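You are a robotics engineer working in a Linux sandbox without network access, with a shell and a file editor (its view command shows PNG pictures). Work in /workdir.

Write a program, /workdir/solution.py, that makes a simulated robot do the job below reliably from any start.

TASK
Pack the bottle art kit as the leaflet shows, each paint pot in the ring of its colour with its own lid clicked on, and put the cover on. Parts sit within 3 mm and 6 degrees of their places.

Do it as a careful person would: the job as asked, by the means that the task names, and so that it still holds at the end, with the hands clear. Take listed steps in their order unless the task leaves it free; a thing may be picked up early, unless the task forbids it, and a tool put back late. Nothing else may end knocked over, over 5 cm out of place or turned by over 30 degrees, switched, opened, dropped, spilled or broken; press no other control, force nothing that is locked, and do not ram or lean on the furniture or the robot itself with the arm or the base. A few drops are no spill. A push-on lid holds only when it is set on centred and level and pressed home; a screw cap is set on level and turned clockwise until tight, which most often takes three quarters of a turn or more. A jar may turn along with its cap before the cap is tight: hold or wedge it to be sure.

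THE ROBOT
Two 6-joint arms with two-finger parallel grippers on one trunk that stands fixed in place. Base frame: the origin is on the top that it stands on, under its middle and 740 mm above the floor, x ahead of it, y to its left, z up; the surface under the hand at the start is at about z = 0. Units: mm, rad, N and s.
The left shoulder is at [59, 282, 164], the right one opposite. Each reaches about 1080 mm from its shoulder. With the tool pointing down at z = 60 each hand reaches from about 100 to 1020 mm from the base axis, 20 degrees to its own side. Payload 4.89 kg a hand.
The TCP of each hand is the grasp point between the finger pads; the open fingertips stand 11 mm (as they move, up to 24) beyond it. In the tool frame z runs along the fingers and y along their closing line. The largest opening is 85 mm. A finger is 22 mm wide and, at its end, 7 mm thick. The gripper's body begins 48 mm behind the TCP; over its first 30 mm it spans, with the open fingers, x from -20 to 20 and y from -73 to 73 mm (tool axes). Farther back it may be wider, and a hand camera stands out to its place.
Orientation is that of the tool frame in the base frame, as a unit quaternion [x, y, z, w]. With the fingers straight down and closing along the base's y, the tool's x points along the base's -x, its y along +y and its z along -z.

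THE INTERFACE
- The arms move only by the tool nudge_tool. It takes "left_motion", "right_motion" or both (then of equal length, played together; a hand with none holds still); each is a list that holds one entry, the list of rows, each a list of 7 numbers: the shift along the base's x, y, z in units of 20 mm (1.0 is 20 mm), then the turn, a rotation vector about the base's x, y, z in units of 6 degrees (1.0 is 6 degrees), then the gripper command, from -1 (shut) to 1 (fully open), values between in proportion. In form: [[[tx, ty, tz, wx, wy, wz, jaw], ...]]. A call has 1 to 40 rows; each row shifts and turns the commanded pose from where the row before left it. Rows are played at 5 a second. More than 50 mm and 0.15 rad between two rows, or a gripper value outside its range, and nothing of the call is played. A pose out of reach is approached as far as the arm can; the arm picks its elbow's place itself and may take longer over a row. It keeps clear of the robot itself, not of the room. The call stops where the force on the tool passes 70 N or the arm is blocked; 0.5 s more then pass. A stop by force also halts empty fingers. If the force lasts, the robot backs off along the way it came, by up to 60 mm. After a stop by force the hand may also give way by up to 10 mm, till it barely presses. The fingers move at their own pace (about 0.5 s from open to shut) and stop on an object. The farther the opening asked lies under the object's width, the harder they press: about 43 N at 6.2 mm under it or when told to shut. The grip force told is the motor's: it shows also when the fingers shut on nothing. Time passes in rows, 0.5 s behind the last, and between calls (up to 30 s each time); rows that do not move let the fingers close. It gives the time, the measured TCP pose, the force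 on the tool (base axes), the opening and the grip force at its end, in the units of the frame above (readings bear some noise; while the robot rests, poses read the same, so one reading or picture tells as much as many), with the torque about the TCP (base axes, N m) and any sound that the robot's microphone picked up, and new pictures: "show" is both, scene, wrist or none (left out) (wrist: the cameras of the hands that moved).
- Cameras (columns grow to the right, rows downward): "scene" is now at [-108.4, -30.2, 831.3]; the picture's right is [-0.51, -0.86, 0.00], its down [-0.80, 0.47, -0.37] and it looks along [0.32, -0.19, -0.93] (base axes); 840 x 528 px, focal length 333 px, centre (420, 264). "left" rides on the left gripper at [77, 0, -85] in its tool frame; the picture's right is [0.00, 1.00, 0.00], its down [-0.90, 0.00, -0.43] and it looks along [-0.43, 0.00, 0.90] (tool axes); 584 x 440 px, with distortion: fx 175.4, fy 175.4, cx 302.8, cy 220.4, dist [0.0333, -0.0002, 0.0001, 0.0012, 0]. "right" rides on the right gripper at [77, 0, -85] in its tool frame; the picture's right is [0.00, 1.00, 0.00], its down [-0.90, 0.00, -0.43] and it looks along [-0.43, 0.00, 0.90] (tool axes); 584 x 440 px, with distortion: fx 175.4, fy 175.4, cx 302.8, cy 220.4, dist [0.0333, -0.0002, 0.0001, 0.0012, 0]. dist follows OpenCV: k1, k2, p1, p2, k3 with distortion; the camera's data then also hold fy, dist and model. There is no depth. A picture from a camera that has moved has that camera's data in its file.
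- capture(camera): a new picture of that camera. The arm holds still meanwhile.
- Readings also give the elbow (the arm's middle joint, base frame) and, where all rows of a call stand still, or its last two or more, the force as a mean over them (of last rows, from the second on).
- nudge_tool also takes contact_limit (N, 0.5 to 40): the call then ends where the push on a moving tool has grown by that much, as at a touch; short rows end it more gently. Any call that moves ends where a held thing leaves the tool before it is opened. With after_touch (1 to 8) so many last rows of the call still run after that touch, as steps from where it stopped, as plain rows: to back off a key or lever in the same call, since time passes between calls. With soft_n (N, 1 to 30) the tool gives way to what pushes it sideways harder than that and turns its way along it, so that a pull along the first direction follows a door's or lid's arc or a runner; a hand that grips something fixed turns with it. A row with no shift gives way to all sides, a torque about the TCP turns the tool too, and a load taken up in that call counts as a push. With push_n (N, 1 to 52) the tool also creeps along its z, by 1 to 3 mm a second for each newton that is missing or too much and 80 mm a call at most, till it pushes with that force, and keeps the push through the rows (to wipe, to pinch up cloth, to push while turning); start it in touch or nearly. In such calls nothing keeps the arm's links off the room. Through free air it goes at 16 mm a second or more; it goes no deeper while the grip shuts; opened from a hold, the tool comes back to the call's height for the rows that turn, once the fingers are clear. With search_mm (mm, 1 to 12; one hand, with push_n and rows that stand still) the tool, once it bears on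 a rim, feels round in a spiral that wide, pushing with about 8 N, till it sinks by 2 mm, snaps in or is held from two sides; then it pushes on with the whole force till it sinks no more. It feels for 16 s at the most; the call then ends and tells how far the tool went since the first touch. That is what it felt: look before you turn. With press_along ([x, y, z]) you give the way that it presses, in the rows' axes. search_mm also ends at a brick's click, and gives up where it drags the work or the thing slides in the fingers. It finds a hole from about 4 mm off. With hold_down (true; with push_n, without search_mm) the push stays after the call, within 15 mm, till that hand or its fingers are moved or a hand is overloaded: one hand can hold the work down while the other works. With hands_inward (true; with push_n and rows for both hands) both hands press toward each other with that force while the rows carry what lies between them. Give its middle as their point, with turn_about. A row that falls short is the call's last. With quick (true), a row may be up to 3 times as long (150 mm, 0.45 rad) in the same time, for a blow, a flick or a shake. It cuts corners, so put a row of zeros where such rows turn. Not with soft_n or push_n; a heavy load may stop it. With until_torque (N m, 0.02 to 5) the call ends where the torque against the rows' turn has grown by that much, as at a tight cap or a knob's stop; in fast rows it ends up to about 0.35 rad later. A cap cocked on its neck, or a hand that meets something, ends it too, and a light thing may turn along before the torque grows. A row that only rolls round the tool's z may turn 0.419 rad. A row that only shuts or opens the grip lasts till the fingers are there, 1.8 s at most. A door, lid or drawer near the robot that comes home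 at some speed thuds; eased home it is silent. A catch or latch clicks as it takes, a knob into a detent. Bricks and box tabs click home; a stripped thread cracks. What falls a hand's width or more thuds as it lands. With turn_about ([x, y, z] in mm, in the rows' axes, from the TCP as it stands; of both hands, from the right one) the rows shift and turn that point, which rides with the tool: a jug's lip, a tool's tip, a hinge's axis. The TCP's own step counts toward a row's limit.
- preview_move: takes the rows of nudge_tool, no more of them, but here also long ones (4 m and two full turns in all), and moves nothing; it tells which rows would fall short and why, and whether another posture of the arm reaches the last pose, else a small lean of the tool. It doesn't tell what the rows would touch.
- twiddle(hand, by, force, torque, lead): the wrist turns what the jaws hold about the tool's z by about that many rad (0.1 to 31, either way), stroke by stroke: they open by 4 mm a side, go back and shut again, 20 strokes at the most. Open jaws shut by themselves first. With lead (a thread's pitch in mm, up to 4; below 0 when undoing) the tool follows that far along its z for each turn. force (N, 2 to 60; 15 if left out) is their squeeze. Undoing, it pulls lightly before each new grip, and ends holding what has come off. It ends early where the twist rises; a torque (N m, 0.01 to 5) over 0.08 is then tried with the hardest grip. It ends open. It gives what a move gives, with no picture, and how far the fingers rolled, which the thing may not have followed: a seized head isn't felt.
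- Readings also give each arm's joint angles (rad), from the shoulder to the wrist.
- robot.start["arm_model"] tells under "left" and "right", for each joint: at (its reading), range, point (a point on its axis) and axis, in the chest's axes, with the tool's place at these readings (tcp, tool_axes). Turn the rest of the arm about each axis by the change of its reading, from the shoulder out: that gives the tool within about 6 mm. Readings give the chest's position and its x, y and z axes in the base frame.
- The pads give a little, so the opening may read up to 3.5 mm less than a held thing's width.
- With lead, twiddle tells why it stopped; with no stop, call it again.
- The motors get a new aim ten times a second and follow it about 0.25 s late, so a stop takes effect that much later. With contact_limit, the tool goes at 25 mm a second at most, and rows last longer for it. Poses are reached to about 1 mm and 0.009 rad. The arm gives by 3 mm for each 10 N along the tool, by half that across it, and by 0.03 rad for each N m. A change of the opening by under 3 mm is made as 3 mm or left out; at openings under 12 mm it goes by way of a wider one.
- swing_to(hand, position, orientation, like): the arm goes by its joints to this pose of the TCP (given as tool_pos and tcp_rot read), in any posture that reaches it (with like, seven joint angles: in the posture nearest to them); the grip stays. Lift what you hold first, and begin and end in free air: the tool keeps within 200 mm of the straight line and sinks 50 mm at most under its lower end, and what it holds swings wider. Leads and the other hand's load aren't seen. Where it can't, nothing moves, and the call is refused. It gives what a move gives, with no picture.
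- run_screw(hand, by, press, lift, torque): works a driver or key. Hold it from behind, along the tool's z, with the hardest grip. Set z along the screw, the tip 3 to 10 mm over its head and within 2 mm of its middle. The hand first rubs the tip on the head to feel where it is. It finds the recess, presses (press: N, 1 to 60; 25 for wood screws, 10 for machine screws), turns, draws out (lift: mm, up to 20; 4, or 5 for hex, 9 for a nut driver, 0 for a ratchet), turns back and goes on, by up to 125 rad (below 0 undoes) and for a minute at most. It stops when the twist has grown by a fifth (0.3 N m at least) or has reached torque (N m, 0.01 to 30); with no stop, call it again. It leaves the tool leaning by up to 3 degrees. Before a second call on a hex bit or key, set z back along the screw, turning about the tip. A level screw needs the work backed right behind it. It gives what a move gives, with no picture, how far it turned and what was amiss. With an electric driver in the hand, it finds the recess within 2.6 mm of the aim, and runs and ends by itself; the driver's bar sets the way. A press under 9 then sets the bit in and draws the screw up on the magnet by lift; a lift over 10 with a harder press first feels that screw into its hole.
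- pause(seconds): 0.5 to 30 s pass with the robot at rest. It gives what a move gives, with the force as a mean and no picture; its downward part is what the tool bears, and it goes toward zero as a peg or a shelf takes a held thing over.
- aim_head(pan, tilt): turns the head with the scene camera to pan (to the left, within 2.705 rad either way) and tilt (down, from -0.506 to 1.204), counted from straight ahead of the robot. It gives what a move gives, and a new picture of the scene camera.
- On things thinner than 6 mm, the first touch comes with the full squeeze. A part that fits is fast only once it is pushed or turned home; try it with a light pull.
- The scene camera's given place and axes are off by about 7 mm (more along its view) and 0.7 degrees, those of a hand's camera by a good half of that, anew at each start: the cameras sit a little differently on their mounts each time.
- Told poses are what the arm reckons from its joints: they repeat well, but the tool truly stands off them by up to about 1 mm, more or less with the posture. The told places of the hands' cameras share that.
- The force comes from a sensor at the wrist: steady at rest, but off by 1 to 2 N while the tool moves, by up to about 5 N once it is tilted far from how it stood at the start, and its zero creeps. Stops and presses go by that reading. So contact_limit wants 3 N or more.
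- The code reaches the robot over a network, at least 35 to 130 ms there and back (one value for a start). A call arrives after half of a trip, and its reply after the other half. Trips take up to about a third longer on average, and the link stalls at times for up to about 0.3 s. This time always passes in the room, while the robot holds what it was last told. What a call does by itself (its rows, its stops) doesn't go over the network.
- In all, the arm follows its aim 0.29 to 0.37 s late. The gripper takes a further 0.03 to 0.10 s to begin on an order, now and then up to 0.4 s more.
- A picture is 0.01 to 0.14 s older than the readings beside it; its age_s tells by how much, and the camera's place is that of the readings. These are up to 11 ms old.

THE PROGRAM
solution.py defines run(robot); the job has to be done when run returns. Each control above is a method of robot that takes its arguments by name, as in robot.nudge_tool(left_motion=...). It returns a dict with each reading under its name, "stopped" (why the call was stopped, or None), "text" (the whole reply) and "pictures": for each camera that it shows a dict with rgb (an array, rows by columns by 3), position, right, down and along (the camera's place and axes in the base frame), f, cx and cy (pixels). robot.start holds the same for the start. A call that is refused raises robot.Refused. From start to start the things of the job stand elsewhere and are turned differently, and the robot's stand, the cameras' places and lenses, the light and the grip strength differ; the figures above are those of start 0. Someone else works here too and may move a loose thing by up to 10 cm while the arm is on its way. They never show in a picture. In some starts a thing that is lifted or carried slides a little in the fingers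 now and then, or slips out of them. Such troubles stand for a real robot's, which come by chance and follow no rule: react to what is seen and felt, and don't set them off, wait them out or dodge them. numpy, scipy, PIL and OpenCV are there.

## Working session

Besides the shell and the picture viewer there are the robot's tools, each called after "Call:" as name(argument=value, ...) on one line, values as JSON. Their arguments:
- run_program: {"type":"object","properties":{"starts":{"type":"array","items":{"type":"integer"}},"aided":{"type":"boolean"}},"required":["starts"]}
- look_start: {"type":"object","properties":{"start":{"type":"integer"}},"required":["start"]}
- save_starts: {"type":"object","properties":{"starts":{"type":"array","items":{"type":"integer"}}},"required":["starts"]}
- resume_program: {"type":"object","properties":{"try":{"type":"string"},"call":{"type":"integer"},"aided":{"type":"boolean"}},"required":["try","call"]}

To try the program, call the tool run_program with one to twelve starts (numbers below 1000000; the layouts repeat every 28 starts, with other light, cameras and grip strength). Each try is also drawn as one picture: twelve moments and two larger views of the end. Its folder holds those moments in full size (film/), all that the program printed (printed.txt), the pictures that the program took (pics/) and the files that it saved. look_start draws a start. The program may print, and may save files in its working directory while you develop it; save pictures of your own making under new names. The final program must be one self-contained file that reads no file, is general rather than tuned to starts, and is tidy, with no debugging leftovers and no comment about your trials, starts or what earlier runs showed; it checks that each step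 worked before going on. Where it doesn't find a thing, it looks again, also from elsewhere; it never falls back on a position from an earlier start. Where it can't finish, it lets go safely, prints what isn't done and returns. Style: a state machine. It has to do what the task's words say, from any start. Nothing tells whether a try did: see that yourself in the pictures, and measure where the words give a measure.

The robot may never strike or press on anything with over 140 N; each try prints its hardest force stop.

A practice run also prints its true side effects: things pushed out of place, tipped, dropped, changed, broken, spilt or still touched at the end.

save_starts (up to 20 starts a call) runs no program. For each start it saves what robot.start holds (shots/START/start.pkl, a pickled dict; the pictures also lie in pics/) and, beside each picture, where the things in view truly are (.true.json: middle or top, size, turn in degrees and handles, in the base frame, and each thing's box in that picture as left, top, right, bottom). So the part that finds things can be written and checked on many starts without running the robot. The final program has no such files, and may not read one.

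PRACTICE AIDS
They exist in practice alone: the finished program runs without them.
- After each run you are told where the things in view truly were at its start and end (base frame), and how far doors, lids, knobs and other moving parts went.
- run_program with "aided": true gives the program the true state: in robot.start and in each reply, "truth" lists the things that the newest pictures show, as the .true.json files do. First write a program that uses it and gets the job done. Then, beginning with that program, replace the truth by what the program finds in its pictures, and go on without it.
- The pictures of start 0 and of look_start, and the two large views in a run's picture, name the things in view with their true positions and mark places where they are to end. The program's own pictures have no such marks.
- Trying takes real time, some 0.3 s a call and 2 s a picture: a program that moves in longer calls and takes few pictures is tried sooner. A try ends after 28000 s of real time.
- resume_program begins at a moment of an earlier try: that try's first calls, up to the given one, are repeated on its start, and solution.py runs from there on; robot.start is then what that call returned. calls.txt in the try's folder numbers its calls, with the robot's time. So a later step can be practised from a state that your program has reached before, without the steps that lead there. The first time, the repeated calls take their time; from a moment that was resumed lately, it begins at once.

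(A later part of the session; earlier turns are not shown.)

```bash
cd /workdir && cat src/p3_plan.py src/p4_arm.py
```

```text
# ---------------------------------------------------------------------------
# Planning of grasps, placements and routes
# ---------------------------------------------------------------------------
LOOK_HEIGHT = 55.0          # of the hand above a grasp, for the last look
ABOVE_PLACE = 40.0          # of a part above its place, before it is let down


def raised(tool, height, along=Z):
    return shift(height * along) @ tool


def shortfall(room, wanted):
    return np.maximum(1 - room / wanted, 0)


def rate_columns(space, tools, alongs, heights, opening, load=None):
    """Cost of going straight in to each of the poses; infinite where something is in the way."""
    stack = np.repeat(tools[:, None], len(heights), 1)
    stack[..., :3, 3] += np.array(heights)[:, None] * np.broadcast_to(alongs, (len(tools), 3))[:, None]
    cost = np.full(len(tools), np.inf)
    fits = np.flatnonzero(space.hand_room(stack[:, 0], opening) > 1)
    if len(fits):
        stack = stack[fits].reshape(-1, 4, 4)
        arm = space.arm_room(stack, opening, load).reshape(len(fits), -1).min(1)
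        hand = space.hand_room(stack, opening).reshape(len(fits), -1)[:, 1:].min(1)
        cost[fits] = np.where((hand > 1) & (arm > 0), 5 * shortfall(hand, 6) + 3 * shortfall(arm, 25), np.inf)
    return cost


def hand_lean(tools):
    return np.arccos(np.clip(-tools[:, 2, 2], -1, 1)) / DEG


def plan_places(world, part, held, goal, surface, most_drop, near=None):
    """Ways to bring the part, held as `held`, to `goal` in the frame `surface`, best first.

    Each is (cost, tool pose with the part in its place, height above that at which to let go).
    """
    kind, up = part.kind, surface[:3, 2]
    tools = np.array([surface @ goal @ spin @ inverse(held) for spin in kind.spins])
    opening = kind.width + 5
    lowest = carry(inverse(surface) @ tools, hand_balls(opening)[:, :3])[..., 2].min(1)
    drops = np.maximum(1.6 - lowest, 0)
    usable = drops <= most_drop
    if not usable.any():
        return []
    tools, drops = tools[usable], drops[usable]
    releases = np.array([raised(tool, drop, up) for tool, drop in zip(tools, drops)])
    cost = rate_columns(world.space(part), releases, up, (0, 4.5, 18, ABOVE_PLACE + 15), opening, carry(held, kind.skin))
    cost += drops / 3 + hand_lean(tools) / 15
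    rings = carry(world.case.pose, (*np.mean(list(WELLS.values()), 0), 0))
    cost += np.linalg.norm(carry(tools, CAMERA_AT[None])[:, 0, :2] - rings[:2], axis=1) / 100
    if near is not None:
        cost += angle_of(tools @ inverse(near)) / DEG / 4
    return [(cost[i], tools[i], drops[i]) for i in np.argsort(cost) if np.isfinite(cost[i])]


class Pick:
    def __init__(self, cost, grasp, tool, along, opening):
        self.cost, self.grasp, self.tool, self.along, self.opening = cost, grasp, tool, along, opening


def plan_picks(world, part, tool_now):
    """The grasps that can be reached, best first."""
    kind, space = part.kind, world.space(part)
    tools = part.pose @ kind.grasps
    keep = (hand_lean(tools) < 70) & (np.abs(tools[:, 2, 1]) < 0.6) & np.isfinite(joints_for(tools)).all(1)
    tools, grasps = tools[keep], kind.grasps[keep]
    if not keep.any():
        return []
    roll = np.abs(joints_for(tools)[:, 5] - joints_for(tool_now[None])[0, 5])
    base = kind.grasp_costs[keep] + 0.25 * roll + 5 * np.abs(tools[:, 2, 1])
    picks = []
    for spare, penalty in ((18, 0), (10, 1.5), (6, 3)):
        if len([pick for pick in picks if pick.cost < penalty + 2]) > 3:
            break
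        for alongs, extra in ((-tools[:, :3, 2], 0), (np.tile(Z, (len(tools), 1)), 0.5)):
            cost = base + penalty + extra + rate_columns(space, tools, alongs, (0, 4.5, 18, 35, LOOK_HEIGHT), kind.width + spare)
            picks += [Pick(cost[i], grasps[i], tools[i], alongs[i], kind.width + spare) for i in np.flatnonzero(np.isfinite(cost))]
    return sorted(picks, key=lambda pick: pick.cost)


class Transfer:
    """A part's way to its place in the case or, if a spot is given, to that pose on the board."""

    def __init__(self, world, part, spot=None):
        self.world, self.part, self.spot = world, part, spot
        self.entry = part.kind.entry if spot is None else 0.0
        self.pick = None

    def surface(self):
        return self.world.case.pose if self.spot is None else shift(0, 0, BOARD_TOP)

    def goal(self):
        return self.world.case.pose @ self.part.place if self.spot is None else self.spot

    def places(self, held, near=None):
        surface = self.surface()
        most_drop = self.part.kind.drop if self.spot is None else 1.0
        return plan_places(self.world, self.part, held, inverse(surface) @ self.goal(), surface, most_drop, near)

    def plan(self, picks):
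        """Chooses the pick that serves best for both ends; tells whether there is one."""
        best, costs = np.inf, {}
        for pick in picks:
            if pick.cost >= best:
                break
            held = inverse(pick.grasp)
            key = tuple(np.round(held[:3, 2 * self.part.kind.round:], 1).ravel() + 0.0)
            if key not in costs:
                costs[key] = min([cost for cost, _, _ in self.places(held)], default=np.inf)
            if pick.cost + costs[key] < best:
                best, self.pick = pick.cost + costs[key], pick
        return self.pick is not None


def standing(kind, yaw, tilt=0.0):
    """The attitude of a part that rests on the board with its middle above the origin."""
    attitude = turn(yaw * Z) @ turn(tilt * Y) @ shift(-kind.middle)
    return raised(attitude, BOARD_TOP - carry(attitude, kind.skin)[:, 2].min())


def free_spots(world, part, attitude, near, room=30.0, apart=25.0):
    """Poses on the board at which the part has room around it, the nearest to `near` first."""
    spots = carry(world.board, [(x, y, 0) for x in range(-315, -25, 10) for y in range(-405, 406, 10)])
    others = [thing for thing in world.things() if thing is not part]
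    skin = carry(attitude, part.kind.skin)
    solids = [solid for thing in others for solid in thing.solids()] + world.racks + world.space().fixed + [RIGHT_BASE]
    cores = np.array([thing.middle() for thing in others] + [rack.pose[:3, 3] for rack in world.racks])
    rooms = [solid.distance(spots[:, None] + skin).min(1) for solid in solids]
    rooms += [solid.at(attitude).distance(cores - spots[:, None]).min(1) for solid in part.kind.solids]
    rooms = np.min(rooms, 0)
    cost = np.linalg.norm(spots[:, :2] - near[:2], axis=1) / 100 + 5 * shortfall(rooms, room)
    chosen = []
    for i in np.argsort(cost):
        if rooms[i] > 4 and all(np.linalg.norm(spots[i] - other) >= apart for other in chosen):
            chosen.append(spots[i])
            yield shift(spots[i]) @ attitude


def handy_spots(world, part, lying_too=True):
    """Where to set a part down so as to take it anew: upright if it can stand, else lying."""
    kind, near = part.kind, np.array([300.0, part.pose[1, 3] / 2, 0])
    if kind is COVER:
        attitudes, near = [standing(kind, yaw_of(part.pose) + k * 30 * DEG) for k in (0, 1, -1, 3)], np.array([420.0, -400, 0])
    elif kind is BOTTLE:
        attitudes = [standing(kind, k * 90 * DEG) for k in range(4)]
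    else:
        attitudes = [standing(kind, 0)] * (kind is not BRUSH)
        attitudes += [standing(kind, k * 90 * DEG, 90 * DEG) for k in range(4)] * (lying_too and kind is not LID)
    for attitude in attitudes:
        yield from itertools.islice(free_spots(world, part, attitude, near, 45, 50), 5)


def supposing(part, pose, question):
    """The answer to the question if the part were at the pose."""
    true_pose, part.pose = part.pose, pose
    try:
        return question()
    finally:
        part.pose = true_pose


def plan_transfer(world, part, tool, stages=2):
    """The next transfer that brings the part on toward its place, by way of the board if it must."""
    picks = plan_picks(world, part, tool)
    direct = Transfer(world, part)
    if direct.plan(picks):
        return direct
    for spot in handy_spots(world, part, stages > 1) if picks and stages else ():
        staged = Transfer(world, part, spot)
        if staged.plan(picks) and supposing(part, spot, lambda: plan_transfer(world, part, tool, min(stages - 1, int(tilt_of(spot) > 1)))):
            return staged
    return None


def plan_clearing(world, part, tool):
    """A transfer that takes a loose neighbour out of the part's way."""
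    def distance(other):
        return min(solid.distance(carry(part.pose, part.kind.skin)).min() for solid in other.solids())

    def opens_up():
        return plan_transfer(world, part, tool, 1)

    loose = [other for other in world.parts if other is not part and other.pose is not None and not other.packed]
    for other in sorted(loose, key=distance)[:3]:
        picks = plan_picks(world, other, tool)
        if picks and supposing(other, None, opens_up):
            lying = other.kind.round and tilt_of(other.pose) > 1
            attitude = standing(other.kind, np.arctan2(*other.pose[1::-1, 2 * lying]), 90 * DEG * lying)
            away = other.middle() + 25 * unit(other.middle() - part.middle())
            for spot in itertools.islice(free_spots(world, other, attitude, away, 8 if other.kind is COVER else 30, 15), 25):
                clearing = Transfer(world, other, spot)
                if supposing(other, spot, lambda: plan_picks(world, part, tool) and opens_up()) and clearing.plan(picks):
                    return clearing
    return None


def plan_slide(world):
    """How to slide the case, if at all, so that the hand has room to put the long parts and the cover on."""
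    def has_room(case_pose):
        bare = World()
        bare.board, bare.surveyed, bare.case.pose = world.board, True, case_pose
        return all(any(Transfer(bare, part).places(inverse(grasp)) for grasp in part.kind.grasps[::3])
                   for part in bare.parts if part.kind in (BOTTLE, BRUSH, COVER))

    case = world.case
    if has_room(case.pose):
        return None
    others = [solid for thing in world.things() if thing is not case and not thing.packed for solid in thing.solids()] + world.racks
    outline = carry(case.pose, np.vstack([solid.skin(8) for solid in CASE.solids[:2]]))
    for length, angle in itertools.product((20, 30, 40), (0, 30, -30, 60, -60, 90, -90)):
        step = carry(turn(angle * DEG * Z), length * X)
        if min(solid.distance(outline + step).min() for solid in others) > 6 and has_room(shift(0.7 * step) @ case.pose):
            return step
    return None


def plan_route(space, start, goal, opening, load=None, margin=12.0):
    """Legs (end pose, extra turns) from start to goal, as low and direct as the room allows, or None."""
    ends = space.hand_room(np.array([start, goal]), opening, load)
    slack = min(space.arm_room(np.array([start, goal]), opening, load).min(), 0) - 0.5

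    def clear(tools, wanted):
        return (space.arm_room(tools, opening, load).min() >= slack
                and space.hand_room(tools, opening, load).min() >= wanted
                and np.abs(np.diff(joints_for(tools), axis=0)).max() < 0.4)

    def across(a, b):
        for extra in (0, 1, -1):
            tools = blend(a, b, extra)
            if clear(tools, min(margin, space.hand_room(np.array([a, b]), opening, load).min() - 1)):
                return b, extra

    def stations(a, b):
        for (x, y), share in itertools.product(((330, -150), (260, 60), (400, -330), (380, 120), (300, -560)),
                                               (0.5, 0.0, 1.0)):
            for extra in (0, 1, -1):
                tools = blend(a, b, extra)
                station = tools[int(share * (len(tools) - 1))].copy()
                station[:3, 3] = x, y, max(a[2, 3], b[2, 3])
                yield station

    for detour, rise in itertools.product((False, True), (0, 15, 35, 60, 100)):
        level = max(start[2, 3], goal[2, 3]) + rise
        a, b = raised(start, level - start[2, 3]), raised(goal, level - goal[2, 3])
        if rise == 0 and ends.min() >= 40:
            a, b = start, goal
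        up, down = blend(start, a), blend(b, goal)
        if space.hand_room(np.array([a, b]), opening, load).min() < margin and gap(a, b) > 30:
            continue
        if not (clear(up, min(ends[0], margin) - 3) and clear(down, min(ends[1], margin) - 3)):
            continue
        for station in stations(a, b) if detour else [None]:
            legs = [across(a, b)] if station is None else [across(a, station)]
            if station is not None and legs[0] is not None:
                legs.append(across(station, b))
            if all(leg is not None for leg in legs):
                return [(a, 0)] + legs + [(goal, 0)]
    return None


# ---------------------------------------------------------------------------
# Moving the arms
# ---------------------------------------------------------------------------
class Trouble(Exception):
    """A step did not work out; the state machine decides how to go on."""


class Stuck(Exception):
    """The job cannot be finished."""


class Arm:
    """The right arm, which does the work, and the parking of the left one."""

    def __init__(self, robot):
        self.robot, self.reading = robot, robot.start
        self.opening = FULL_OPENING
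        self.heard_click = False

    def pose(self, side='right'):
        rotvec = Rotation.from_quat(self.reading[f'{side}_tcp_rot']).as_rotvec()
        return shift(self.reading[f'{side}_tool_pos']) @ turn(rotvec)

    @property
    def width(self):
        return self.reading['right_gripper_width']

    @property
    def force(self):
        return np.array(self.reading['right_ft_force'])

    def play(self, tools, side='right', **options):
        """Goes through the poses, one a row, and tells whether the call was stopped."""
        jaw = 2 * (self.opening if side == 'right' else FULL_OPENING) / FULL_OPENING - 1
        steps = np.diff(tools[:, :3, 3], axis=0) / 20
        turns = rotvec_of(tools[1:] @ inverse(tools[:-1])) / (6 * DEG)
        rows = np.column_stack([steps, turns, np.full(len(steps), jaw)]).tolist()
        for first in range(0, len(rows), 40):
            self.reading = self.robot.nudge_tool(**{f'{side}_motion': [rows[first:first + 40]]}, **options)
            self.heard_click |= any('heard' in line and ('snap' in line or 'click' in line) for line in self.reading['text'].splitlines())
            LOG('  call', REC.n, self.pose()[:3, 3], 'F', self.force, 'w', self.width, (self.reading['stopped'] or '')[:90], [l for l in self.reading['text'].splitlines() if 'heard' in l]) if self.reading['stopped'] or 'heard' in self.reading['text'] else 0  #DBG
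            if self.reading['stopped']:
                return True
        return False

    def follow(self, legs, step=40.0):
        """Moves through free air along legs (end pose, extra turns), pausing for a row at each corner."""
        tools = [self.pose()]
        for end, extra_turns in legs:
            if gap(tools[-1], end) > 0.3 or angle_of(end @ inverse(tools[-1])) > 0.003:
                tools += list(blend(tools[-1], end, extra_turns, step, 0.14))[int(len(tools) == 1):]
        if len(tools) > 1 and (self.play(np.array(tools)) or gap(self.pose(), legs[-1][0]) > 4):
            raise Trouble('the arm was held up on its way')

    def feel(self, stages, limit):
        """Moves through stages (end pose, mm a row), but no farther than a touch; tells whether it touched."""
        tools = [self.pose()]
        for end, step in stages:
            tools += list(blend(tools[-1], end, 0, step, 0.05))[1:]
        return self.play(np.array(tools), contact_limit=limit)

    def stay(self, rows=1, **options):
        return self.play(np.array([self.pose()] * (rows + 1)), **options)

    def set_opening(self, opening):
        self.opening = opening
        self.stay()

    def withdraw(self, height, along=Z):
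        """Draws back in a straight line, also out of a press."""
        goal = raised(self.pose(), height, along)
        for _ in range(3):
            self.play(blend(self.pose(), goal, 0, 14))
            if gap(self.pose(), goal) < 3:
                return
        raise Trouble('the hand does not come free')

    def park_left(self):
        """Draws the left arm back and folds it upright, out of the right one's way."""
        start = self.pose('left')
        drawn = shift(430 - start[0, 3], 0, 0) @ start
        first = joints_for((MIRROR @ drawn @ MIRROR)[None])[0]
        upright = np.r_[first[0], PARKED[1:5], first[5]]
        joints = np.vstack([np.linspace(first, upright, 18), np.linspace(upright, PARKED, 18)[1:]])
        tools = np.concatenate([blend(start, drawn, step=40), MIRROR @ tools_for(joints) @ MIRROR])
        if self.play(tools, 'left') or gap(self.pose('left'), tools[-1]) > 40:
            raise Trouble('the left arm could not be parked')
```

```bash
cd /workdir && cat src/p5_fit.py
```

```text
# ---------------------------------------------------------------------------
# Pictures, and fitting the outline of a known shape to their edges
# ---------------------------------------------------------------------------
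class View:
    """A picture of the hand camera; `mount` is the camera's pose in the tool frame."""

    def __init__(self, picture, tool, opening, mount):
        self.image = picture['rgb'].astype(np.float32)
        self.layers = {}
        self.size = np.array(self.image.shape[1::-1])
        self.focal = np.array([picture['f'], picture.get('fy', picture['f'])])
        self.centre = np.array([picture['cx'], picture['cy']])
        self.distortion = np.array(picture.get('dist', np.zeros(5)), float)
        self.tool, self.opening = tool, opening
        self.set_mount(mount)

    def set_mount(self, mount):
        self.camera = self.tool @ mount
        self.eye = self.camera[:3, 3]
        self.free = np.zeros(self.image.shape[:2], np.uint8)
        self.free[3:-3, 3:-3] = 1
        tip, half = fingertip(self.opening), self.opening / 2
        pad = box((-11.8, half - 1, tip - 38), (11.8, half + 9, tip + 1)).corners()
        links = np.array([(x, half + y, tip - back) for x in (-15, 15) for y, back in ((0, 25), (14, 22), (36, 46), (0, 90), (50, 90))])
        palm = box((-22, -45, -75), (24, 45, -58)).corners()
        for points in (pad, links, pad * (1, -1, 1), links * (1, -1, 1), palm):
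            self.blank(carry(self.tool, points))

    def blank(self, points):
        """Marks the hull of the points as hidden."""
        points = points[(points - self.eye) @ self.camera[:3, 2] > 15]
        if len(points) > 2:
            cv2.fillConvexPoly(self.free, cv2.convexHull(np.round(self.project(points)).astype(np.int32)), 0)

    def project(self, points):
        q = (points - self.eye) @ self.camera[:3, :3]
        x, y = (q[..., i] / np.maximum(q[..., 2], 1.0) for i in (0, 1))
        r = np.minimum(x * x + y * y, 20)
        k1, k2, p1, p2, k3 = self.distortion
        gain = 1 + r * (k1 + r * (k2 + r * k3))
        return np.stack([x * gain + 2 * p1 * x * y + p2 * (r + 2 * x * x),
                         y * gain + 2 * p2 * x * y + p1 * (r + 2 * y * y)], -1) * self.focal + self.centre

    def at_height(self, pixels, z):
        """Where the rays through the pixels meet the level z."""
        matrix = np.array([[self.focal[0], 0, self.centre[0]], [0, self.focal[1], self.centre[1]], [0, 0, 1]])
        flat = cv2.undistortPointsIter(np.array(pixels, float).reshape(-1, 1, 2), matrix, self.distortion,
                                       None, None, (cv2.TERM_CRITERIA_COUNT, 20, 0))[:, 0]
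        rays = np.column_stack([flat, np.ones(len(flat))]) @ self.camera[:3, :3].T
        return self.eye + rays * (z - self.eye[2]) / np.minimum(rays[:, 2:], -1e-3)

    def lookup(self, layer, pixels):
        index = np.clip(np.round(pixels), 0, self.size - 1).astype(int)
        return layer[index[..., 1], index[..., 0]]

    def sees(self, points, solids=()):
        """Which of the points are in the picture and not behind the hand or one of the solids."""
        seen = self.lookup(self.free, self.project(points)) > 0
        if len(solids) and seen.any():
            rays = points[:, None] + unit(self.eye - points)[:, None] * RAY_STEPS[:, None]
            middle = points.mean(0)
            reach = np.linalg.norm(rays - middle, axis=-1).max()
            for solid in solids:
                if solid.distance(middle) < reach:
                    seen &= solid.distance(rays).min(1) > 1.0
        return seen

    def find_edges(self, pixels, normals, reach):
        """Offset along each normal of the clearest edge within reach, and that edge's contrast."""
        offsets = np.arange(-reach - 2, reach + 2.01, 0.25)
        across = pixels[:, None] + normals[:, None] * offsets[:, None]
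        sideways = normals[:, None, ::-1] * (1, -1)
        profile = sum(cv2.remap(self.image, (across + k * sideways).astype(np.float32), None, cv2.INTER_CUBIC,
                                borderMode=cv2.BORDER_REPLICATE) for k in (-0.9, 0, 0.9)) / 3
        slope = 4 * np.linalg.norm(gaussian_filter1d(profile, 2.0, axis=1, order=1), axis=2)
        left, middle, right = slope[:, 7:-9], slope[:, 8:-8], slope[:, 9:-7]
        offsets = offsets[8:-8]
        merit = np.sqrt(middle) * np.exp(-(offsets / reach) ** 2) * ((middle >= left) & (middle > right))
        rows, best = np.arange(len(pixels)), merit.argmax(1)
        left, middle, right = left[rows, best], middle[rows, best], right[rows, best]
        fine = 0.125 * (left - right) / np.minimum(left - 2 * middle + right, -1e-6)
        return offsets[best] + np.clip(fine, -0.2, 0.2), np.where(merit[rows, best] > 0, middle, 0)


def told_mount(picture, tool):
    axes = np.column_stack([picture['right'], picture['down'], picture['along']])
    return inverse(tool) @ shift(picture['position']) @ turn(Rotation.from_matrix(axes).as_rotvec())


RAY_STEPS = np.array([3.0, 6, 10, 15, 21, 28, 36, 46, 58, 72, 88])


class Lines:
    """Edges that show from wherever one looks down on them: points, directions along them, weights."""

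    def __init__(self, points, tangents, weights):
        self.points, self.tangents, self.weights = points, tangents, weights

    def outline(self, eye):
        return self.points, self.tangents, self.weights


def lines_of(*loops):
    """Lines from closed polygons, each given as (corners, spacing, weight)."""
    points, tangents, weights = [], [], []
    for corners, spacing, weight in loops:
        for a, b in zip(corners, np.roll(corners, -1, 0)):
            count = max(int(np.linalg.norm(b - a) / spacing), 1)
            points += [a + (b - a) * (k + 0.5) / count for k in range(count)]
            tangents += [unit(b - a)] * count
            weights += [weight] * count
    return Lines(np.array(points), np.array(tangents), np.array(weights))


def rectangle(half_x, half_y, z=0.0, centre=(0, 0)):
    return np.array([(centre[0] + i * half_x, centre[1] + j * half_y, z) for i, j in ((1, 1), (-1, 1), (-1, -1), (1, -1))])


class Mesh:
    """A shape lofted along z through sections (z, radius or (half x, half y, squareness), paint up to the next)."""

    def __init__(self, sections, inner=(), frame=np.eye(4), around=40, crease=0.0, borders=1.0):
        angle = (np.arange(around) + 0.5) * 2 * np.pi / around
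        rings, paints, sharp = [], [], []
        for (z0, size0, paint), (z1, size1, _) in zip(sections, sections[1:]):
            a, b = (np.array([z, *(size if np.ndim(size) else (size, size, 2))], float) for z, size in ((z0, size0), (z1, size1)))
            count = int(np.abs(b - a)[:3].max() / 3.5) + 1
            rings += [a + (b - a) * k / count for k in range(count)]
            paints += [paint] * count
        z, half_x, half_y, power = np.array(rings + [b]).T[..., None]
        scale = (np.abs(np.cos(angle)) ** power + np.abs(np.sin(angle)) ** power) ** (-1 / power)
        grid = carry(frame, np.stack([half_x * scale * np.cos(angle), half_y * scale * np.sin(angle), z + 0 * angle], -1))
        turned = np.roll(grid, -1, 1)
        vector_area = np.cross(turned[1:] - grid[:-1], grid[1:] - turned[:-1]).reshape(-1, 3) / 2
        self.centres = ((grid[:-1] + grid[1:] + turned[:-1] + turned[1:]) / 4).reshape(-1, 3)
        self.normals, self.areas = unit(vector_area), np.linalg.norm(vector_area, axis=1)
        self.paints = np.repeat(paints, around)
        face = np.arange(len(self.centres)).reshape(-1, around)
        self.first = np.r_[face[:-1].ravel(), face.ravel()]
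        self.second = np.r_[face[1:].ravel(), np.roll(face, -1, 1).ravel()]
        starts = np.vstack([grid[1:-1].reshape(-1, 3), turned[:-1].reshape(-1, 3)])
        ends = np.vstack([turned[1:-1].reshape(-1, 3), turned[1:].reshape(-1, 3)])
        self.points, self.tangents = (starts + ends) / 2, unit(ends - starts)
        self.lengths = np.linalg.norm(ends - starts, axis=1)
        bend = (self.normals[self.first] * self.normals[self.second]).sum(1)
        self.convex = ((self.centres[self.second] - self.centres[self.first]) * self.normals[self.first]).sum(1) < 1e-6
        self.painted = (self.paints[self.first] != self.paints[self.second]) * borders
        self.creased = (bend < 0.5) & self.convex
        self.known = (self.paints[self.first] != 'metal') | (self.paints[self.second] != 'metal')
        self.inner, self.crease = inner, crease

    def patches(self, eye):
        """Points on the visible faces with their paints, and points just outside the silhouette."""
        facing = (self.normals * unit(eye - self.centres)).sum(1)
        shown = np.cumsum(self.areas * np.maximum(facing, 0))
        faces = np.searchsorted(shown, (np.arange(90) + 0.5) / 90 * shown[-1])
        faces = faces[self.unhidden(self.centres[faces], eye)]
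        rim = np.cumsum(self.lengths * (facing[self.first] * facing[self.second] < 0) * self.convex)
        edges = np.searchsorted(rim, (np.arange(40) + 0.5) / 40 * rim[-1])
        outward = unit(np.cross(self.tangents[edges], eye - self.points[edges]))
        outward *= np.sign((outward * (self.normals[self.first[edges]] + self.normals[self.second[edges]])).sum(1))[:, None]
        halo = self.points[edges] + 3.5 * outward
        return self.centres[faces], self.paints[faces], halo[self.misses(halo, eye)]

    def misses(self, points, eye):
        """Which lines of sight through the points pass the shape by."""
        rays = points[:, None] + unit(eye - points)[:, None] * np.arange(-30, 31, 4.0)[:, None]
        return np.all([solid.distance(rays).min(1) > 1 for solid in self.inner] + [np.ones(len(points), bool)], 0)

    def outline(self, eye):
        """The edges that show from `eye` (in the shape's frame): silhouette, borders of paint and creases."""
        facing = (self.normals * unit(eye - self.centres)).sum(1)
        a, b = facing[self.first], facing[self.second]
        inside = np.minimum(a, b) > 0.15
        rim = (a * b < 0) & self.convex
        rim[rim] = self.unhidden(self.points[rim], eye, -1)
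        weights = self.lengths / 2.2 * self.known * np.maximum.reduce([rim, inside * self.painted, self.crease * (inside & self.creased)])
        chosen = np.flatnonzero(weights > 0.02)
        chosen = chosen[self.unhidden(self.points[chosen], eye)]
        return self.points[chosen], self.tangents[chosen], weights[chosen]

    def unhidden(self, points, eye, way=1):
        """Which of the points on the shape have no other part of it in front (or with way=-1, behind)."""
        rays = points[:, None] + way * unit(eye - points)[:, None] * RAY_STEPS[1:8, None]
        return np.all([solid.distance(rays).min(1) > -0.5 for solid in self.inner] + [np.ones(len(points), bool)], 0)


class Compound:
    def __init__(self, *shapes):
        self.shapes = shapes

    def outline(self, eye):
        return [np.concatenate(column) for column in zip(*(shape.outline(eye) for shape in self.shapes))]


class Sighting:
    """A shape's outline matched with the edges in one view."""

    def __init__(self, view, shape, pose, reach, hiders=()):
        points, tangents, weights = shape.outline(carry(inverse(pose), view.eye))
        points, tangents = carry(pose, points), tangents @ pose[:3, :3].T
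        seen = view.sees(points, hiders) if len(points) else np.zeros(0, bool)
        self.share = weights[seen].sum() / max(weights.sum(), 1e-9)
        self.points, self.weights = points[seen], weights[seen]
        self.misses = self.contrast = np.zeros(0)
        self.slopes = np.zeros((0, 3))
        if seen.any():
            pixels = view.project(self.points)
            jacobian = np.stack([view.project(self.points + 0.1 * axis) - pixels for axis in np.eye(3)], -1) / 0.1
            along = np.einsum('nij,nj->ni', jacobian, tangents[seen])
            normals = unit(along)[:, ::-1] * (1, -1)
            self.weights = self.weights * np.minimum(np.linalg.norm(along, axis=1), 1.2)
            self.misses, self.contrast = view.find_edges(pixels, normals, reach)
            self.slopes = np.einsum('ni,nij->nj', normals, jacobian)
        self.trust = self.weights * self.contrast ** 2 / (self.contrast ** 2 + 8.0 ** 2)

    def rows(self, frame):
        """How the misses shrink with a small shift and turn of the shape in the given frame."""
        return np.hstack([self.slopes @ frame[:3, :3], np.cross(self.points - frame[:3, 3], self.slopes) @ frame[:3, :3]])


def motion(change):
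    return shift(change[:3]) @ turn(change[3:])


def moved(frame, change):
    return frame @ motion(change) @ inverse(frame)


def solve(rows, misses, trust, change, spread, softness):
    """One robust least-squares step; `change` is held to zero within `spread`."""
    step = np.zeros(len(change))
    for _ in range(4):
        weights = trust / (1 + ((misses - rows @ step) / softness) ** 2)
        normal = rows.T @ (weights[:, None] * rows) + np.diag(spread ** -2.0)
        step = np.linalg.solve(normal, rows.T @ (weights * misses) - change / spread ** 2)
    return step, normal


class Fit:
    """The pose near `guess` at which the shape's outline lies best on the edges in the views.

    spread: how far off the guess may be along (mm) and about (degrees) the axes of `frame`.
    support: the share of the visible outline that lies on an edge; length: how much of it is visible.
    """

    def __init__(self, shape, guess, views, frame, spread, hiders=(), reaches=(4, 3, 2, 1.5, 1.5)):
        spread = np.array(spread, float) * (1, 1, 1, DEG, DEG, DEG)
        self.change, self.pose = np.zeros(6), guess
        for reach in reaches:
            sightings = [Sighting(view, shape, self.pose, reach, hiders) for view in views]
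            rows = np.vstack([sighting.rows(shift(self.change[:3] @ frame[:3, :3].T) @ frame) for sighting in sightings])
            misses, trust, weights, contrast = (np.concatenate([getattr(sighting, name) for sighting in sightings])
                                                for name in ('misses', 'trust', 'weights', 'contrast'))
            step, normal = solve(rows, misses, trust, self.change, spread, 0.3 * reach)
            self.change = self.change + step
            self.pose = moved(frame, self.change) @ guess
        self.length = weights.sum()
        self.share = max(sighting.share for sighting in sightings)
        self.support = weights[(np.abs(misses - rows @ step) < 0.7) & (contrast > 3.5)].sum() / max(self.length, 1e-9)
        self.covariance = np.linalg.inv(normal)
        self.error = np.sqrt(np.diag(self.covariance))


# How the things look. The paint 'own' is the part's colour.
RING_RADIUS = 20.5
CASE_LINES = lines_of(*[(circle(RING_RADIUS / np.cos(np.pi / 48), 0, 48, well), 9, 1.0) for well in WELLS.values()],
                      (circle(13.9, 0, 32, DAUBER_HOLE), 9, 0.3), (rectangle(24.35, 47.25, 0, POCKET), 4, 0.3),
                      (rectangle(120, 75), 4, 0.4))
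BOARD_LINES = lines_of((rectangle(172.5, 435, BOARD_TOP, (-172.5, 0)), 10, 1.0))
ALONG_X = shift(0, 0, 9.5) @ turn(90 * DEG * Y)
POT_SECTIONS = [(0, 0, 'white'), (0, 12.5, 'white'), (3.6, 13.9, 'own'), (19.5, 13.9, 'white'), (21, 13.9, 'white'), (23.2, 12.2, 'white'),
                (27.4, 12.6, 'white'), (29.9, 11.2, 'white'), (29.9, 10.25, 'own'), (29.9, 0, None)]
POT.mesh = Mesh(POT_SECTIONS, POT.solids)
WHITE_POT_MESH = Mesh(POT_SECTIONS, POT.solids, borders=0.0)
LID.mesh = Mesh([(0, 0, 'own'), (0, 15.2, 'own'), (10.3, 15.6, 'own'), (10.4, 0, None)], crease=0.3)
DAUBER.mesh = Mesh([(0, 0, 'sponge'), (0, 12.5, 'sponge'), (18.2, 12.5, 'wood'), (18.2, 6.85, 'wood'), (37.5, 6.85, 'wood'), (37.5, 0, None)],
                   DAUBER.solids, crease=0.4)
BRUSH.mesh = Mesh([(-80, 0, 'own'), (-80, 2.8, 'own'), (-73, 5, 'own'), (40.7, 5, 'metal'), (60, 2, 'metal'), (60, 0, None)], around=20)
BOTTLE.mesh = Mesh([(-46.4, 0, 'own'), (-46.4, (8, 19.1, 4), 'own'), (-44, (9, 21.7, 4), 'own'), (10, (9, 23, 4), 'own'), (16, (9, 21.7, 4), 'own'),
                    (20, (8.7, 18.3, 3.5), 'own'), (23, (8.6, 12, 2.5), 'own'), (24, 9.5, 'own'), (34, 7.7, 'own'), (45, 6.8, 'own'), (45, 0, None)],
                   [box((-45, -19, 1.5), (19, 19, 17.5)), rod((19, 0, 9.5), (44, 0, 9.5), 6.5)], ALONG_X)
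COVER.mesh = Mesh([(-28.8, 0, 'handle'), (-28.8, (9.5, 7.65, 12), 'handle'), (28.8, (9.5, 7.65, 12), 'handle'), (28.8, 0, None)],
                  frame=shift(0, 0, 52.1) @ ALONG_X)
COVER_OUTLINE = Compound(COVER.mesh, lines_of((rectangle(123.5, 78.5, 50.7), 5, 0.3)))


def outline_of(part):
    if part.kind is COVER:
        return COVER_OUTLINE
    return WHITE_POT_MESH if (part.kind, part.colour) == (POT, 'white') else part.kind.mesh
```

```bash
cd /workdir && cat src/p6_find.py
```

```text
# ---------------------------------------------------------------------------
# Finding things by their colours
# ---------------------------------------------------------------------------
BOARD_COLOUR = np.array([180.0, 155.0, 125.0])
HUES = {'red': (12, 0.35, 0.65), 'purple': (66, 0.25, 0.5), 'blue': (134, 0.25, 0.5),       # angle and chroma ramp
        'green': (221, 0.25, 0.5), 'yellow': (277, 0.5, 0.85), 'orange': (321, 0.45, 0.7)}


def ramp(values, low, high):
    return np.clip((values - low) / (high - low), 0, 1)


def add_layers(view, balance):
    """For each paint, how well each pixel agrees with it (0 to 1)."""
    rgb = cv2.GaussianBlur(view.image, (0, 0), 0.7) * balance + 8
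    red, blue = np.log(rgb[..., 0] / rgb[..., 1]), np.log(rgb[..., 2] / rgb[..., 1])
    chroma, angle, warmth = np.hypot(red, blue), np.arctan2(blue, red) / DEG, red - blue

    def against_surroundings(level):
        small = cv2.resize(np.clip(level, 0, 255).astype(np.uint8), None, fx=0.25, fy=0.25, interpolation=cv2.INTER_AREA)
        hidden = cv2.resize(view.free, small.shape[::-1], interpolation=cv2.INTER_NEAREST) == 0
        small[hidden] = np.median(small[~hidden])
        return level / np.maximum(cv2.resize(cv2.medianBlur(small, 29), level.shape[::-1]), 1)

    light, pale = against_surroundings(rgb.max(2)), against_surroundings(rgb.min(2))
    layers = {name: ramp(np.abs((angle - hue + 180) % 360 - 180), 28, 16) * ramp(chroma, low, high)
              for name, (hue, low, high) in HUES.items()}
    neutral = ramp(chroma, 0.3, 0.15)
    layers['white'] = ramp(pale, 1.05, 1.35) * neutral
    layers['black'] = ramp(light, 0.62, 0.42) * ramp(chroma, 0.35, 0.2)
    layers['sponge'] = ramp(light, 0.8, 0.6) * ramp(light, 0.2, 0.32) * ramp(warmth, 0.38, 0.22) * ramp(chroma, 0.4, 0.3)
    layers['wood'] = ramp(warmth, 0.12, 0.25) * ramp(chroma, 0.55, 0.4) * ramp(np.abs((angle - 305 + 180) % 360 - 180), 40, 25)
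    layers['handle'] = ramp(light, 0.92, 0.72) * ramp(red, 0.12, 0.22) * ramp(chroma, 0.7, 0.5) * ramp(blue, 0.1, 0)
    layers['metal'] = ramp(warmth, 0.36, 0.2) * ramp(chroma, 0.4, 0.3)
    view.layers = {name: layer.astype(np.float32) for name, layer in layers.items()}


def colour_balance(views):
    """Gains that give the board its usual colour; most of the table in front of the robot is board."""
    points = np.array([(x, y, BOARD_TOP) for x in range(200, 480, 12) for y in range(-420, 220, 12)], float)
    colours = np.vstack([view.lookup(view.image, view.project(points[view.sees(points)])) for view in views]) + 1
    warmth = np.log(colours[:, 0] / colours[:, 2])
    board = colours[(warmth > np.percentile(warmth, 45)) & (warmth < np.percentile(warmth, 90))]
    gains = BOARD_COLOUR / np.median(board, 0)
    return (gains / gains[1]).astype(np.float32)


def find_board(views):
    points = []
    for view in views:
        solid = cv2.erode(((view.layers['wood'] > 0.6) * view.free).astype(np.uint8), np.ones((5, 5)))
        rows, columns = np.nonzero(solid[::4, ::4])
        spots = view.at_height(4 * np.column_stack([columns, rows]), BOARD_TOP) if len(rows) else np.zeros((0, 3))
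        points.append(spots[np.linalg.norm(spots[:, :2] - view.eye[:2], axis=1) < 260])
    points = np.vstack(points)
    best = None
    for yaw in np.arange(-8, 8.1, 1) * DEG:
        local = carry(turn(-yaw * Z), points)
        cells = np.histogram2d(local[:, 0], local[:, 1], (np.arange(0, 700, 4), np.arange(-800, 640, 4)))[0] > 0
        filled = cv2.boxFilter(cv2.dilate(cells.astype(np.float32), np.ones((3, 3))), -1, (218, 87), borderType=cv2.BORDER_CONSTANT)
        filled = cv2.GaussianBlur(filled, (0, 0), 2)
        i, j = np.unravel_index(filled.argmax(), filled.shape)
        if best is None or filled.max() > best[0]:
            best = filled.max(), turn(yaw * Z) @ shift(4 * i + 2 + 172.5, 4 * j - 800, 0)
    fit = Fit(BOARD_LINES, best[1], views, best[1] @ BOARD.pose, (20, 20, 0.01, 0.01, 0.01, 3), reaches=(12, 9, 6, 4, 3, 2))
    return fit.pose if best[0] > 0.4 else None


def own_paint(thing):
    return {DAUBER: 'sponge', COVER: 'handle', CASE: 'yellow'}.get(thing.kind, thing.colour)


def colour_match(thing, view, pose, offsets):
    """How well the view's colours bear out the thing at the pose, shifted by each of the offsets."""
    def mean(paint, points):
        if not len(points):
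            return 0.0
        pixels = view.project(carry(pose, points) + offsets[:, None])
        seen = view.lookup(view.free, pixels)
        return (view.lookup(view.layers[paint], pixels) * seen).sum(1) / np.maximum(seen.sum(1), 0.5 * len(points))

    if thing.kind is CASE:
        return sum(mean(colour, circle(17.8, 0, 20, well)) - mean(colour, circle(24, 0, 20, well))
                   for colour, well in WELLS.items()) / len(WELLS)
    points, paints, halo = thing.kind.mesh.patches(carry(inverse(pose), view.eye))
    own = own_paint(thing)
    mine = np.isin(paints, ('own', own))
    score = mean(own, points[mine]) - mean(own, halo)
    if mine.all():
        return score
    other = paints[~mine][0]
    return 0.75 * score + 0.25 * mean(other, points[~mine]) - 0.35 * mean(own, points[~mine])


def attitudes(kind):
    """The ways in which a thing of this kind may rest, and the point of it at the middle of its own colour."""
    def around(count, tilt=0, span=2 * np.pi):
        return [turn(k * span / count * Z) @ turn(tilt * DEG * Y) for k in range(count)]
    return {POT: (around(1) + around(16, 90), (0, 0, 16)), LID: (around(1) + around(4, 28), (0, 0, 8)),
            DAUBER: (around(1) + around(12, 100), (0, 0, 8)), BRUSH: (around(60, 90), (0, 0, -19)),
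            BOTTLE: (around(24), (-8, 0, 12)), COVER: (around(12, span=np.pi), (0, 0, 67)),
            CASE: (around(60), (*WELLS['yellow'], 0))}[kind]


def resting(world, kind, pose):
    """The pose, raised or lowered so that the thing stands on what is under its middle."""
    if kind in (CASE, COVER):
        level = BOARD_TOP
    else:
        level = world.ground(carry(pose, kind.middle[None]))[0]
        level += RACK_HEIGHT * (kind is BRUSH and level == BOARD_TOP)
        if kind is LID and tilt_of(pose) > 0.2:
            level = 0.0
    return raised(pose, level - carry(pose, kind.skin)[:, 2].min())


def hiders_of(world, seen):
    """What may stand between the camera and a thing. The cover is clear but for its handle, and the case's cradles hide its foam."""
    solids = [solid for thing in world.things() if thing is not seen for solid in thing.solids()[thing.kind is COVER:]]
    return solids + (seen.solids()[2:] if seen.kind is CASE else [])


def best_views(world, thing, views, place, count=4):
    """The views that show the place best."""
    solids = ROBOT_BODY + [RIGHT_BASE, LEAFLET.at(world.board)] + world.part(COVER, 'clear').solids()[:thing.kind is not COVER]
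    around = circle(10, 0, 6) + place
    rated = []
    for view in views:
        steepness = unit(view.eye - place)[2]
        if steepness > 0.55 and view.sees(around).all():
            ray = np.linspace(place + 12 * unit(view.eye - place), view.eye, 24)
            if min(solid.distance(ray).min() for solid in solids) > 0:
                rated.append((steepness / np.linalg.norm(view.eye - place), view))
    return [view for _, view in sorted(rated, key=lambda item: -item[0])[:count]]


def proposals(world, thing, views):
    """Free places where patches of the thing's own colour show, the likeliest first."""
    paint, height = own_paint(thing), {CASE: 30, COVER: 76, BRUSH: 24}.get(thing.kind, 20)
    spots, nearby = [np.zeros((0, 3))], []
    for view in views:
        mask = ((view.layers[paint] > 0.45) * view.free).astype(np.uint8)
        nearby.append(cv2.dilate(view.layers[paint], np.ones((11, 11))))
        _, _, stats, centres = cv2.connectedComponentsWithStats(cv2.morphologyEx(mask, cv2.MORPH_CLOSE, np.ones((3, 3))))
        keep = np.flatnonzero((stats[1:, 4] > 14) & (stats[1:, 4] < 12000)) + 1
        if len(keep):
            places = view.at_height(centres[keep[np.argsort(-stats[keep, 4])]], height)
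            spots.append(places[np.linalg.norm(places[:, :2] - view.eye[:2], axis=1) < 300])
    spots = np.vstack(spots)
    taken = [(solid, -8) for solid in world.space().fixed + [RIGHT_BASE]]
    taken += [(solid, -1) for other in world.things() if other not in (thing, world.case) for solid in other.solids()]
    spots = spots[np.all([solid.distance(spots) > limit for solid, limit in taken] + [WORK_AREA.at(world.board).distance(spots) < 0], 0)]
    weights = np.array([view.sees(spots) * unit(view.eye - spots)[:, 2] ** 3 for view in views])
    votes = np.array([view.lookup(layer, view.project(spots)) for view, layer in zip(views, nearby)])
    chosen = []
    for place in spots[np.argsort(-(votes * weights).sum(0) / (weights.sum(0) + 0.1))]:
        if all(np.linalg.norm(place - other) > 12 for other in chosen):
            chosen.append(place)
    return chosen[:100]


def grid(half, step):
    steps = np.arange(-half, half + 0.01, step)
    return np.array([(x, y, 0.0) for x in steps for y in steps])


def slide_to_match(thing, views, poses, offsets):
    """The best of the poses and offsets by colour, as (score, pose)."""
    scores = np.array([np.mean([colour_match(thing, view, pose, offsets) for view in views], 0) for pose in poses])
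    i, j = np.unravel_index(scores.argmax(), scores.shape)
    return scores[i, j], shift(offsets[j]) @ poses[i]


def turned_about_middle(kind, pose, angles):
    middle = shift(carry(pose, kind.middle))
    return [moved(middle, np.r_[0, 0, 0, 0, 0, angle * DEG]) @ pose for angle in angles]


def candidates(world, thing, views):
    """Poses at which the views' colours may show the thing, as (score, pose, views), best first."""
    kind = thing.kind
    turns, anchor = attitudes(kind)
    found = []
    for place in proposals(world, thing, views):
        shown = best_views(world, thing, views, place)
        if shown:
            poses = [resting(world, kind, shift(place) @ attitude @ shift(-np.array(anchor))) for attitude in turns]
            offsets = np.vstack([grid(12, 3) - height * Z for height in ((0, RACK_HEIGHT) if kind is BRUSH else (0,))])
            matches = [slide_to_match(thing, shown[:3], [pose], offsets) for pose in poses]
            for score, pose in sorted(matches, key=lambda match: -match[0])[:1 + 3 * (kind in (POT, BOTTLE))] + matches[:1]:
                if score > 0.12:
                    step = 360 / len(turns) / 3
                    angles = (0,) if kind.round and tilt_of(pose) < 0.6 else (-step, 0, step)
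                    showing = best_views(world, thing, views, carry(pose, anchor)) or shown
                    nearby = turned_about_middle(kind, pose if kind is BRUSH else resting(world, kind, pose), angles)
                    found.append((*slide_to_match(thing, showing, nearby, grid(3, 1.5)), showing))
    distinct = []
    for score, pose, shown in sorted(found, key=lambda item: -item[0]):
        if all(np.abs(pose - other)[:3, :3].max() > 0.4 or gap(pose, other) > 5 for _, other, _ in distinct):
            distinct.append((score, pose, shown))
    return distinct


def fit_resting(world, part, pose, views, slack=3.0):
    """Fits a part that lies about; it counts as standing flat unless the edges tell otherwise."""
    kind, hiders = part.kind, hiders_of(world, part)
    frame = shift(carry(pose, kind.middle))
    lean = {LID: 15, COVER: 2, BRUSH: 2, BOTTLE: 4}.get(kind, 6)
    fit = Fit(outline_of(part), pose, views, frame, (slack, slack, 3, lean, lean, 6), hiders, (4, 3, 3, 2, 2, 1.5, 1.5))
    if kind is not BRUSH and tilt_of(fit.pose) < 50 * DEG:
        frame = shift(carry(fit.pose, kind.middle))
        level = resting(world, kind, frame @ swing(fit.pose[:3, 2], Z) @ inverse(frame) @ fit.pose)
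        flat = Fit(outline_of(part), level, views, frame, (slack, slack, 0.4, 0.01, 0.01, 6 * (not kind.round) + 0.01), hiders)
        if flat.support > fit.support - (0.03 if kind is COVER else 0.08):
            return flat
    return fit


def collides(world, part, pose):
    """Whether the part, at this pose, would reach into another thing."""
    core = carry(pose, part.kind.middle + 0.6 * (part.kind.skin - part.kind.middle))
    return any(solid.distance(core).min() < 0 for thing in world.things() if thing is not part
               for solid in thing.solids()[:2 if thing.kind is CASE else None])


def fit_seated(world, part, pose, views):
    """Fits a part that sits in a seat of the case, where it has little play sideways."""
    frame = shift(carry(pose, part.kind.middle)) @ turn(rotvec_of(world.case.pose))
    spread = {BRUSH: (3, 0.7, 0.7, 0.01, 1, 1), BOTTLE: (1, 1, 2, 2, 1.5, 1.5), COVER: (1.5, 1.5, 2, 1, 1, 1)}.get(part.kind, (0.5, 0.5, 2, 1, 1, 0.01))
    return Fit(outline_of(part), pose, views, frame, spread, hiders_of(world, part))


def seats(world, part):
    """The seats of the case in which the part may have come to sit."""
    if part.kind is POT:
        return [world.case.pose @ shift(*well, -WELL_DEPTH) for colour, well in WELLS.items() if not world.part(POT, colour).packed]
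    return [world.case.pose @ part.place] if part.kind is not LID or world.part(POT, part.colour).packed else []


def identify(world, parts, views):
    """Gives those of the parts that the views show their poses; the big ones first, as they rule places out."""
    for kinds in ((COVER,), (BOTTLE, BRUSH), (POT, LID), (DAUBER,)):
        offers = []
        for part in (part for part in parts if part.kind in kinds):
            fits = [(fit_resting(world, part, pose, shown), shown, False)
                    for _, pose, shown in candidates(world, part, views)[:24 if part.colour == 'white' else 8]]
            for seat in seats(world, part) if world.surveyed else ():
                shown = best_views(world, part, views, carry(seat, part.kind.middle) + 10 * Z)
                fits += [(fit_seated(world, part, seat, shown), shown, True)] if shown else []
            offers += [(slide_to_match(part, shown, [fit.pose], grid(0, 1))[0] + 0.2 * seated, fit.support, part, fit.pose, seated)
                       for fit, shown, seated in fits]
        world.offers += offers  #DBG
        for colour, support, part, pose, seated in sorted(offers, key=lambda offer: -offer[0] - 1.5 * offer[1]):
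            if part.pose is None and colour > 0.2 and support > 0.5 + 0.15 * seated and (seated or not collides(world, part, pose)):
                part.pose = pose
                LOG('found', str(part), colour, support, part.middle(), 'tilt', tilt_of(pose) / DEG, seated, TRUE(part))  #DBG


def sight_case(world, view, guess):
    """The case as one view shows it, where the guess may be off by a finger's width; None if it is not borne out."""
    offsets = np.vstack([grid(18, 2) + z * Z for z in range(-15, 16, 3)])
    rocked = [moved(shift(guess[:3, 3]), np.r_[0, 0, 0, 0, angle * DEG, 0]) @ guess for angle in (-4, 0, 4)]
    pose = slide_to_match(world.case, [view], rocked, offsets)[1]
    fit = Fit(CASE_LINES, pose, [view], pose, (4, 4, 6, 3, 3, 3), hiders_of(world, world.case), (3, 3, 2.5, 2.5, 2, 2, 1.5, 1.5))
    return fit if fit.support > 0.7 else None


def calibrate(world, told, close_views, far_views):
    """How the camera truly sits on the hand, and the case's pose, from views of the case with the hand turned.

    None if too few of the views show the case clearly.
    """
    guess, sights = world.case.pose, []
    for view, slack in [(view, 0.15) for view in close_views] + [(view, 0.8) for view in far_views]:
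        fit = view.sees(carry(guess, [(*well, 0) for well in WELLS.values()])).sum() >= 4 and sight_case(world, view, guess)
        if fit:
            noise = fit.covariance + np.diag(np.array([slack] * 3 + [0.1 * DEG] * 3) ** 2)
            sights.append((view, fit.pose, np.linalg.cholesky(np.linalg.inv(noise)).T))
    if sum(view in close_views for view, _, _ in sights) < 3:
        return None
    foot = np.array([(x, y, -FOAM_TOP) for x in np.linspace(-126, 126, 9) for y in np.linspace(-81, 81, 82)])
    on_board = world.ground(carry(sights[0][1], foot), with_case=False) > 0

    def misfit(change):
        mount, case = told @ motion(change[:6]), guess @ motion(change[6:])
        errors = [inverse(case) @ view.tool @ mount @ inverse(view.camera) @ pose for view, pose, _ in sights]
        sunk = np.percentile(carry(case, foot[on_board])[:, 2] - BOARD_TOP, 50 if tilt_of(case) < 1.2 * DEG else 0)
        return np.concatenate([change[:6] / ([5.0] * 3 + [0.4 * DEG] * 3), [sunk / 0.3]]
                              + [weigh @ np.r_[error[:3, 3], rotvec_of(error)] for error, (_, _, weigh) in zip(errors, sights)])

    change = least_squares(misfit, np.zeros(12), loss='soft_l1', f_scale=2, x_scale=[1, 1, 1, DEG, DEG, DEG] * 2).x
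    LOG('calibrated', len(sights), change[:3], change[3:6] / DEG, np.abs(misfit(change)).max())  #DBG
    return told @ motion(change[:6]), guess @ motion(change[6:])


# ---------------------------------------------------------------------------
# Keeping track of things that have been found
# ---------------------------------------------------------------------------
def track_case(world, view):
    """Brings the case's pose up to date; tells whether the view bears it out."""
    case = world.case
    fit = Fit(CASE_LINES, case.pose, [view], case.pose, (1.5, 1.5, 1, 1, 1, 1), hiders_of(world, case), (2.5, 2, 1.5, 1.5))
    if fit.support < 0.8:
        farther = sight_case(world, view, case.pose)
        fit = farther if farther and farther.support > fit.support + 0.05 else fit
    LOG('  case', fit.support, fit.length, (lambda d: np.r_[d[:3, 3], rotvec_of(d) / DEG])(inverse(case.pose) @ fit.pose))  #DBG
    if fit.support > 0.65:
        world.set_case(fit.pose)
    return fit.support > 0.65


def refit(world, part, view):
    """A loose part's pose as one more view shows it, as (borne out, fit)."""
    pose = slide_to_match(part, [view], [part.pose], grid(6, 1.5))[1]
    frame = shift(part.middle())
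    lean = 0.01 if tilt_of(part.pose) < 0.5 * DEG else 1.5
    spread = (2.5, 2.5, 0.4 + lean / 3, lean, lean, 0.01 if part.kind.round and tilt_of(part.pose) < 0.5 * DEG else 3)
    fits = [Fit(outline_of(part), guess, [view], frame, spread, hiders_of(world, part)) for guess in (part.pose, pose)]
    fit = fits[fits[1].support > fits[0].support + 0.03]
    colour = slide_to_match(part, [view], [fit.pose], grid(0, 1))[0]
    return fit.support + colour / 2 > 0.62, fit


def measure_held(world, part, view, held):
    """How the part sits in the hand that took it as `held`, and whether it has slid since; None if it is not seen."""
    frame = view.tool @ shift(0, 0, fingertip(part.kind.width) - 6)
    pose, hiders = view.tool @ held, hiders_of(world, part)
    firm = Fit(outline_of(part), pose, [view], frame, (0.4, 0.15, 0.7, 0.2, 0.5, 0.4), hiders, (2.5, 2, 1.5, 1.5))
    slides = np.array([x * frame[:3, 0] + z * frame[:3, 2] for x in (-3, 0, 3) for z in np.arange(-4, 13, 1.0)])
    swung = [moved(frame, np.r_[0, 0, 0, 0, angle * DEG, 0]) @ pose for angle in (0, -10, 10, -20, 20)]
    guesses = [pose, slide_to_match(part, [view], swung[:1], slides)[1], slide_to_match(part, [view], swung, slides)[1]]
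    slid = max((Fit(outline_of(part), guess, [view], frame, (1.5, 0.15, 4, 0.2, 6, 0.6), hiders) for guess in guesses),
               key=lambda fit: fit.support)
    has_slid = slid.support > firm.support + 0.08
    LOG('  held', firm.support, firm.length, firm.change * (1, 1, 1, 57, 57, 57), '| loose', slid.support, (lambda d: np.r_[d[:3, 3], rotvec_of(d) / DEG])(inverse(frame) @ slid.pose @ inverse(pose) @ frame), 'SLID' * int(has_slid))  #DBG
    fit = slid if has_slid else firm
    return (inverse(view.tool) @ fit.pose if fit.support > 0.4 else None), has_slid
```

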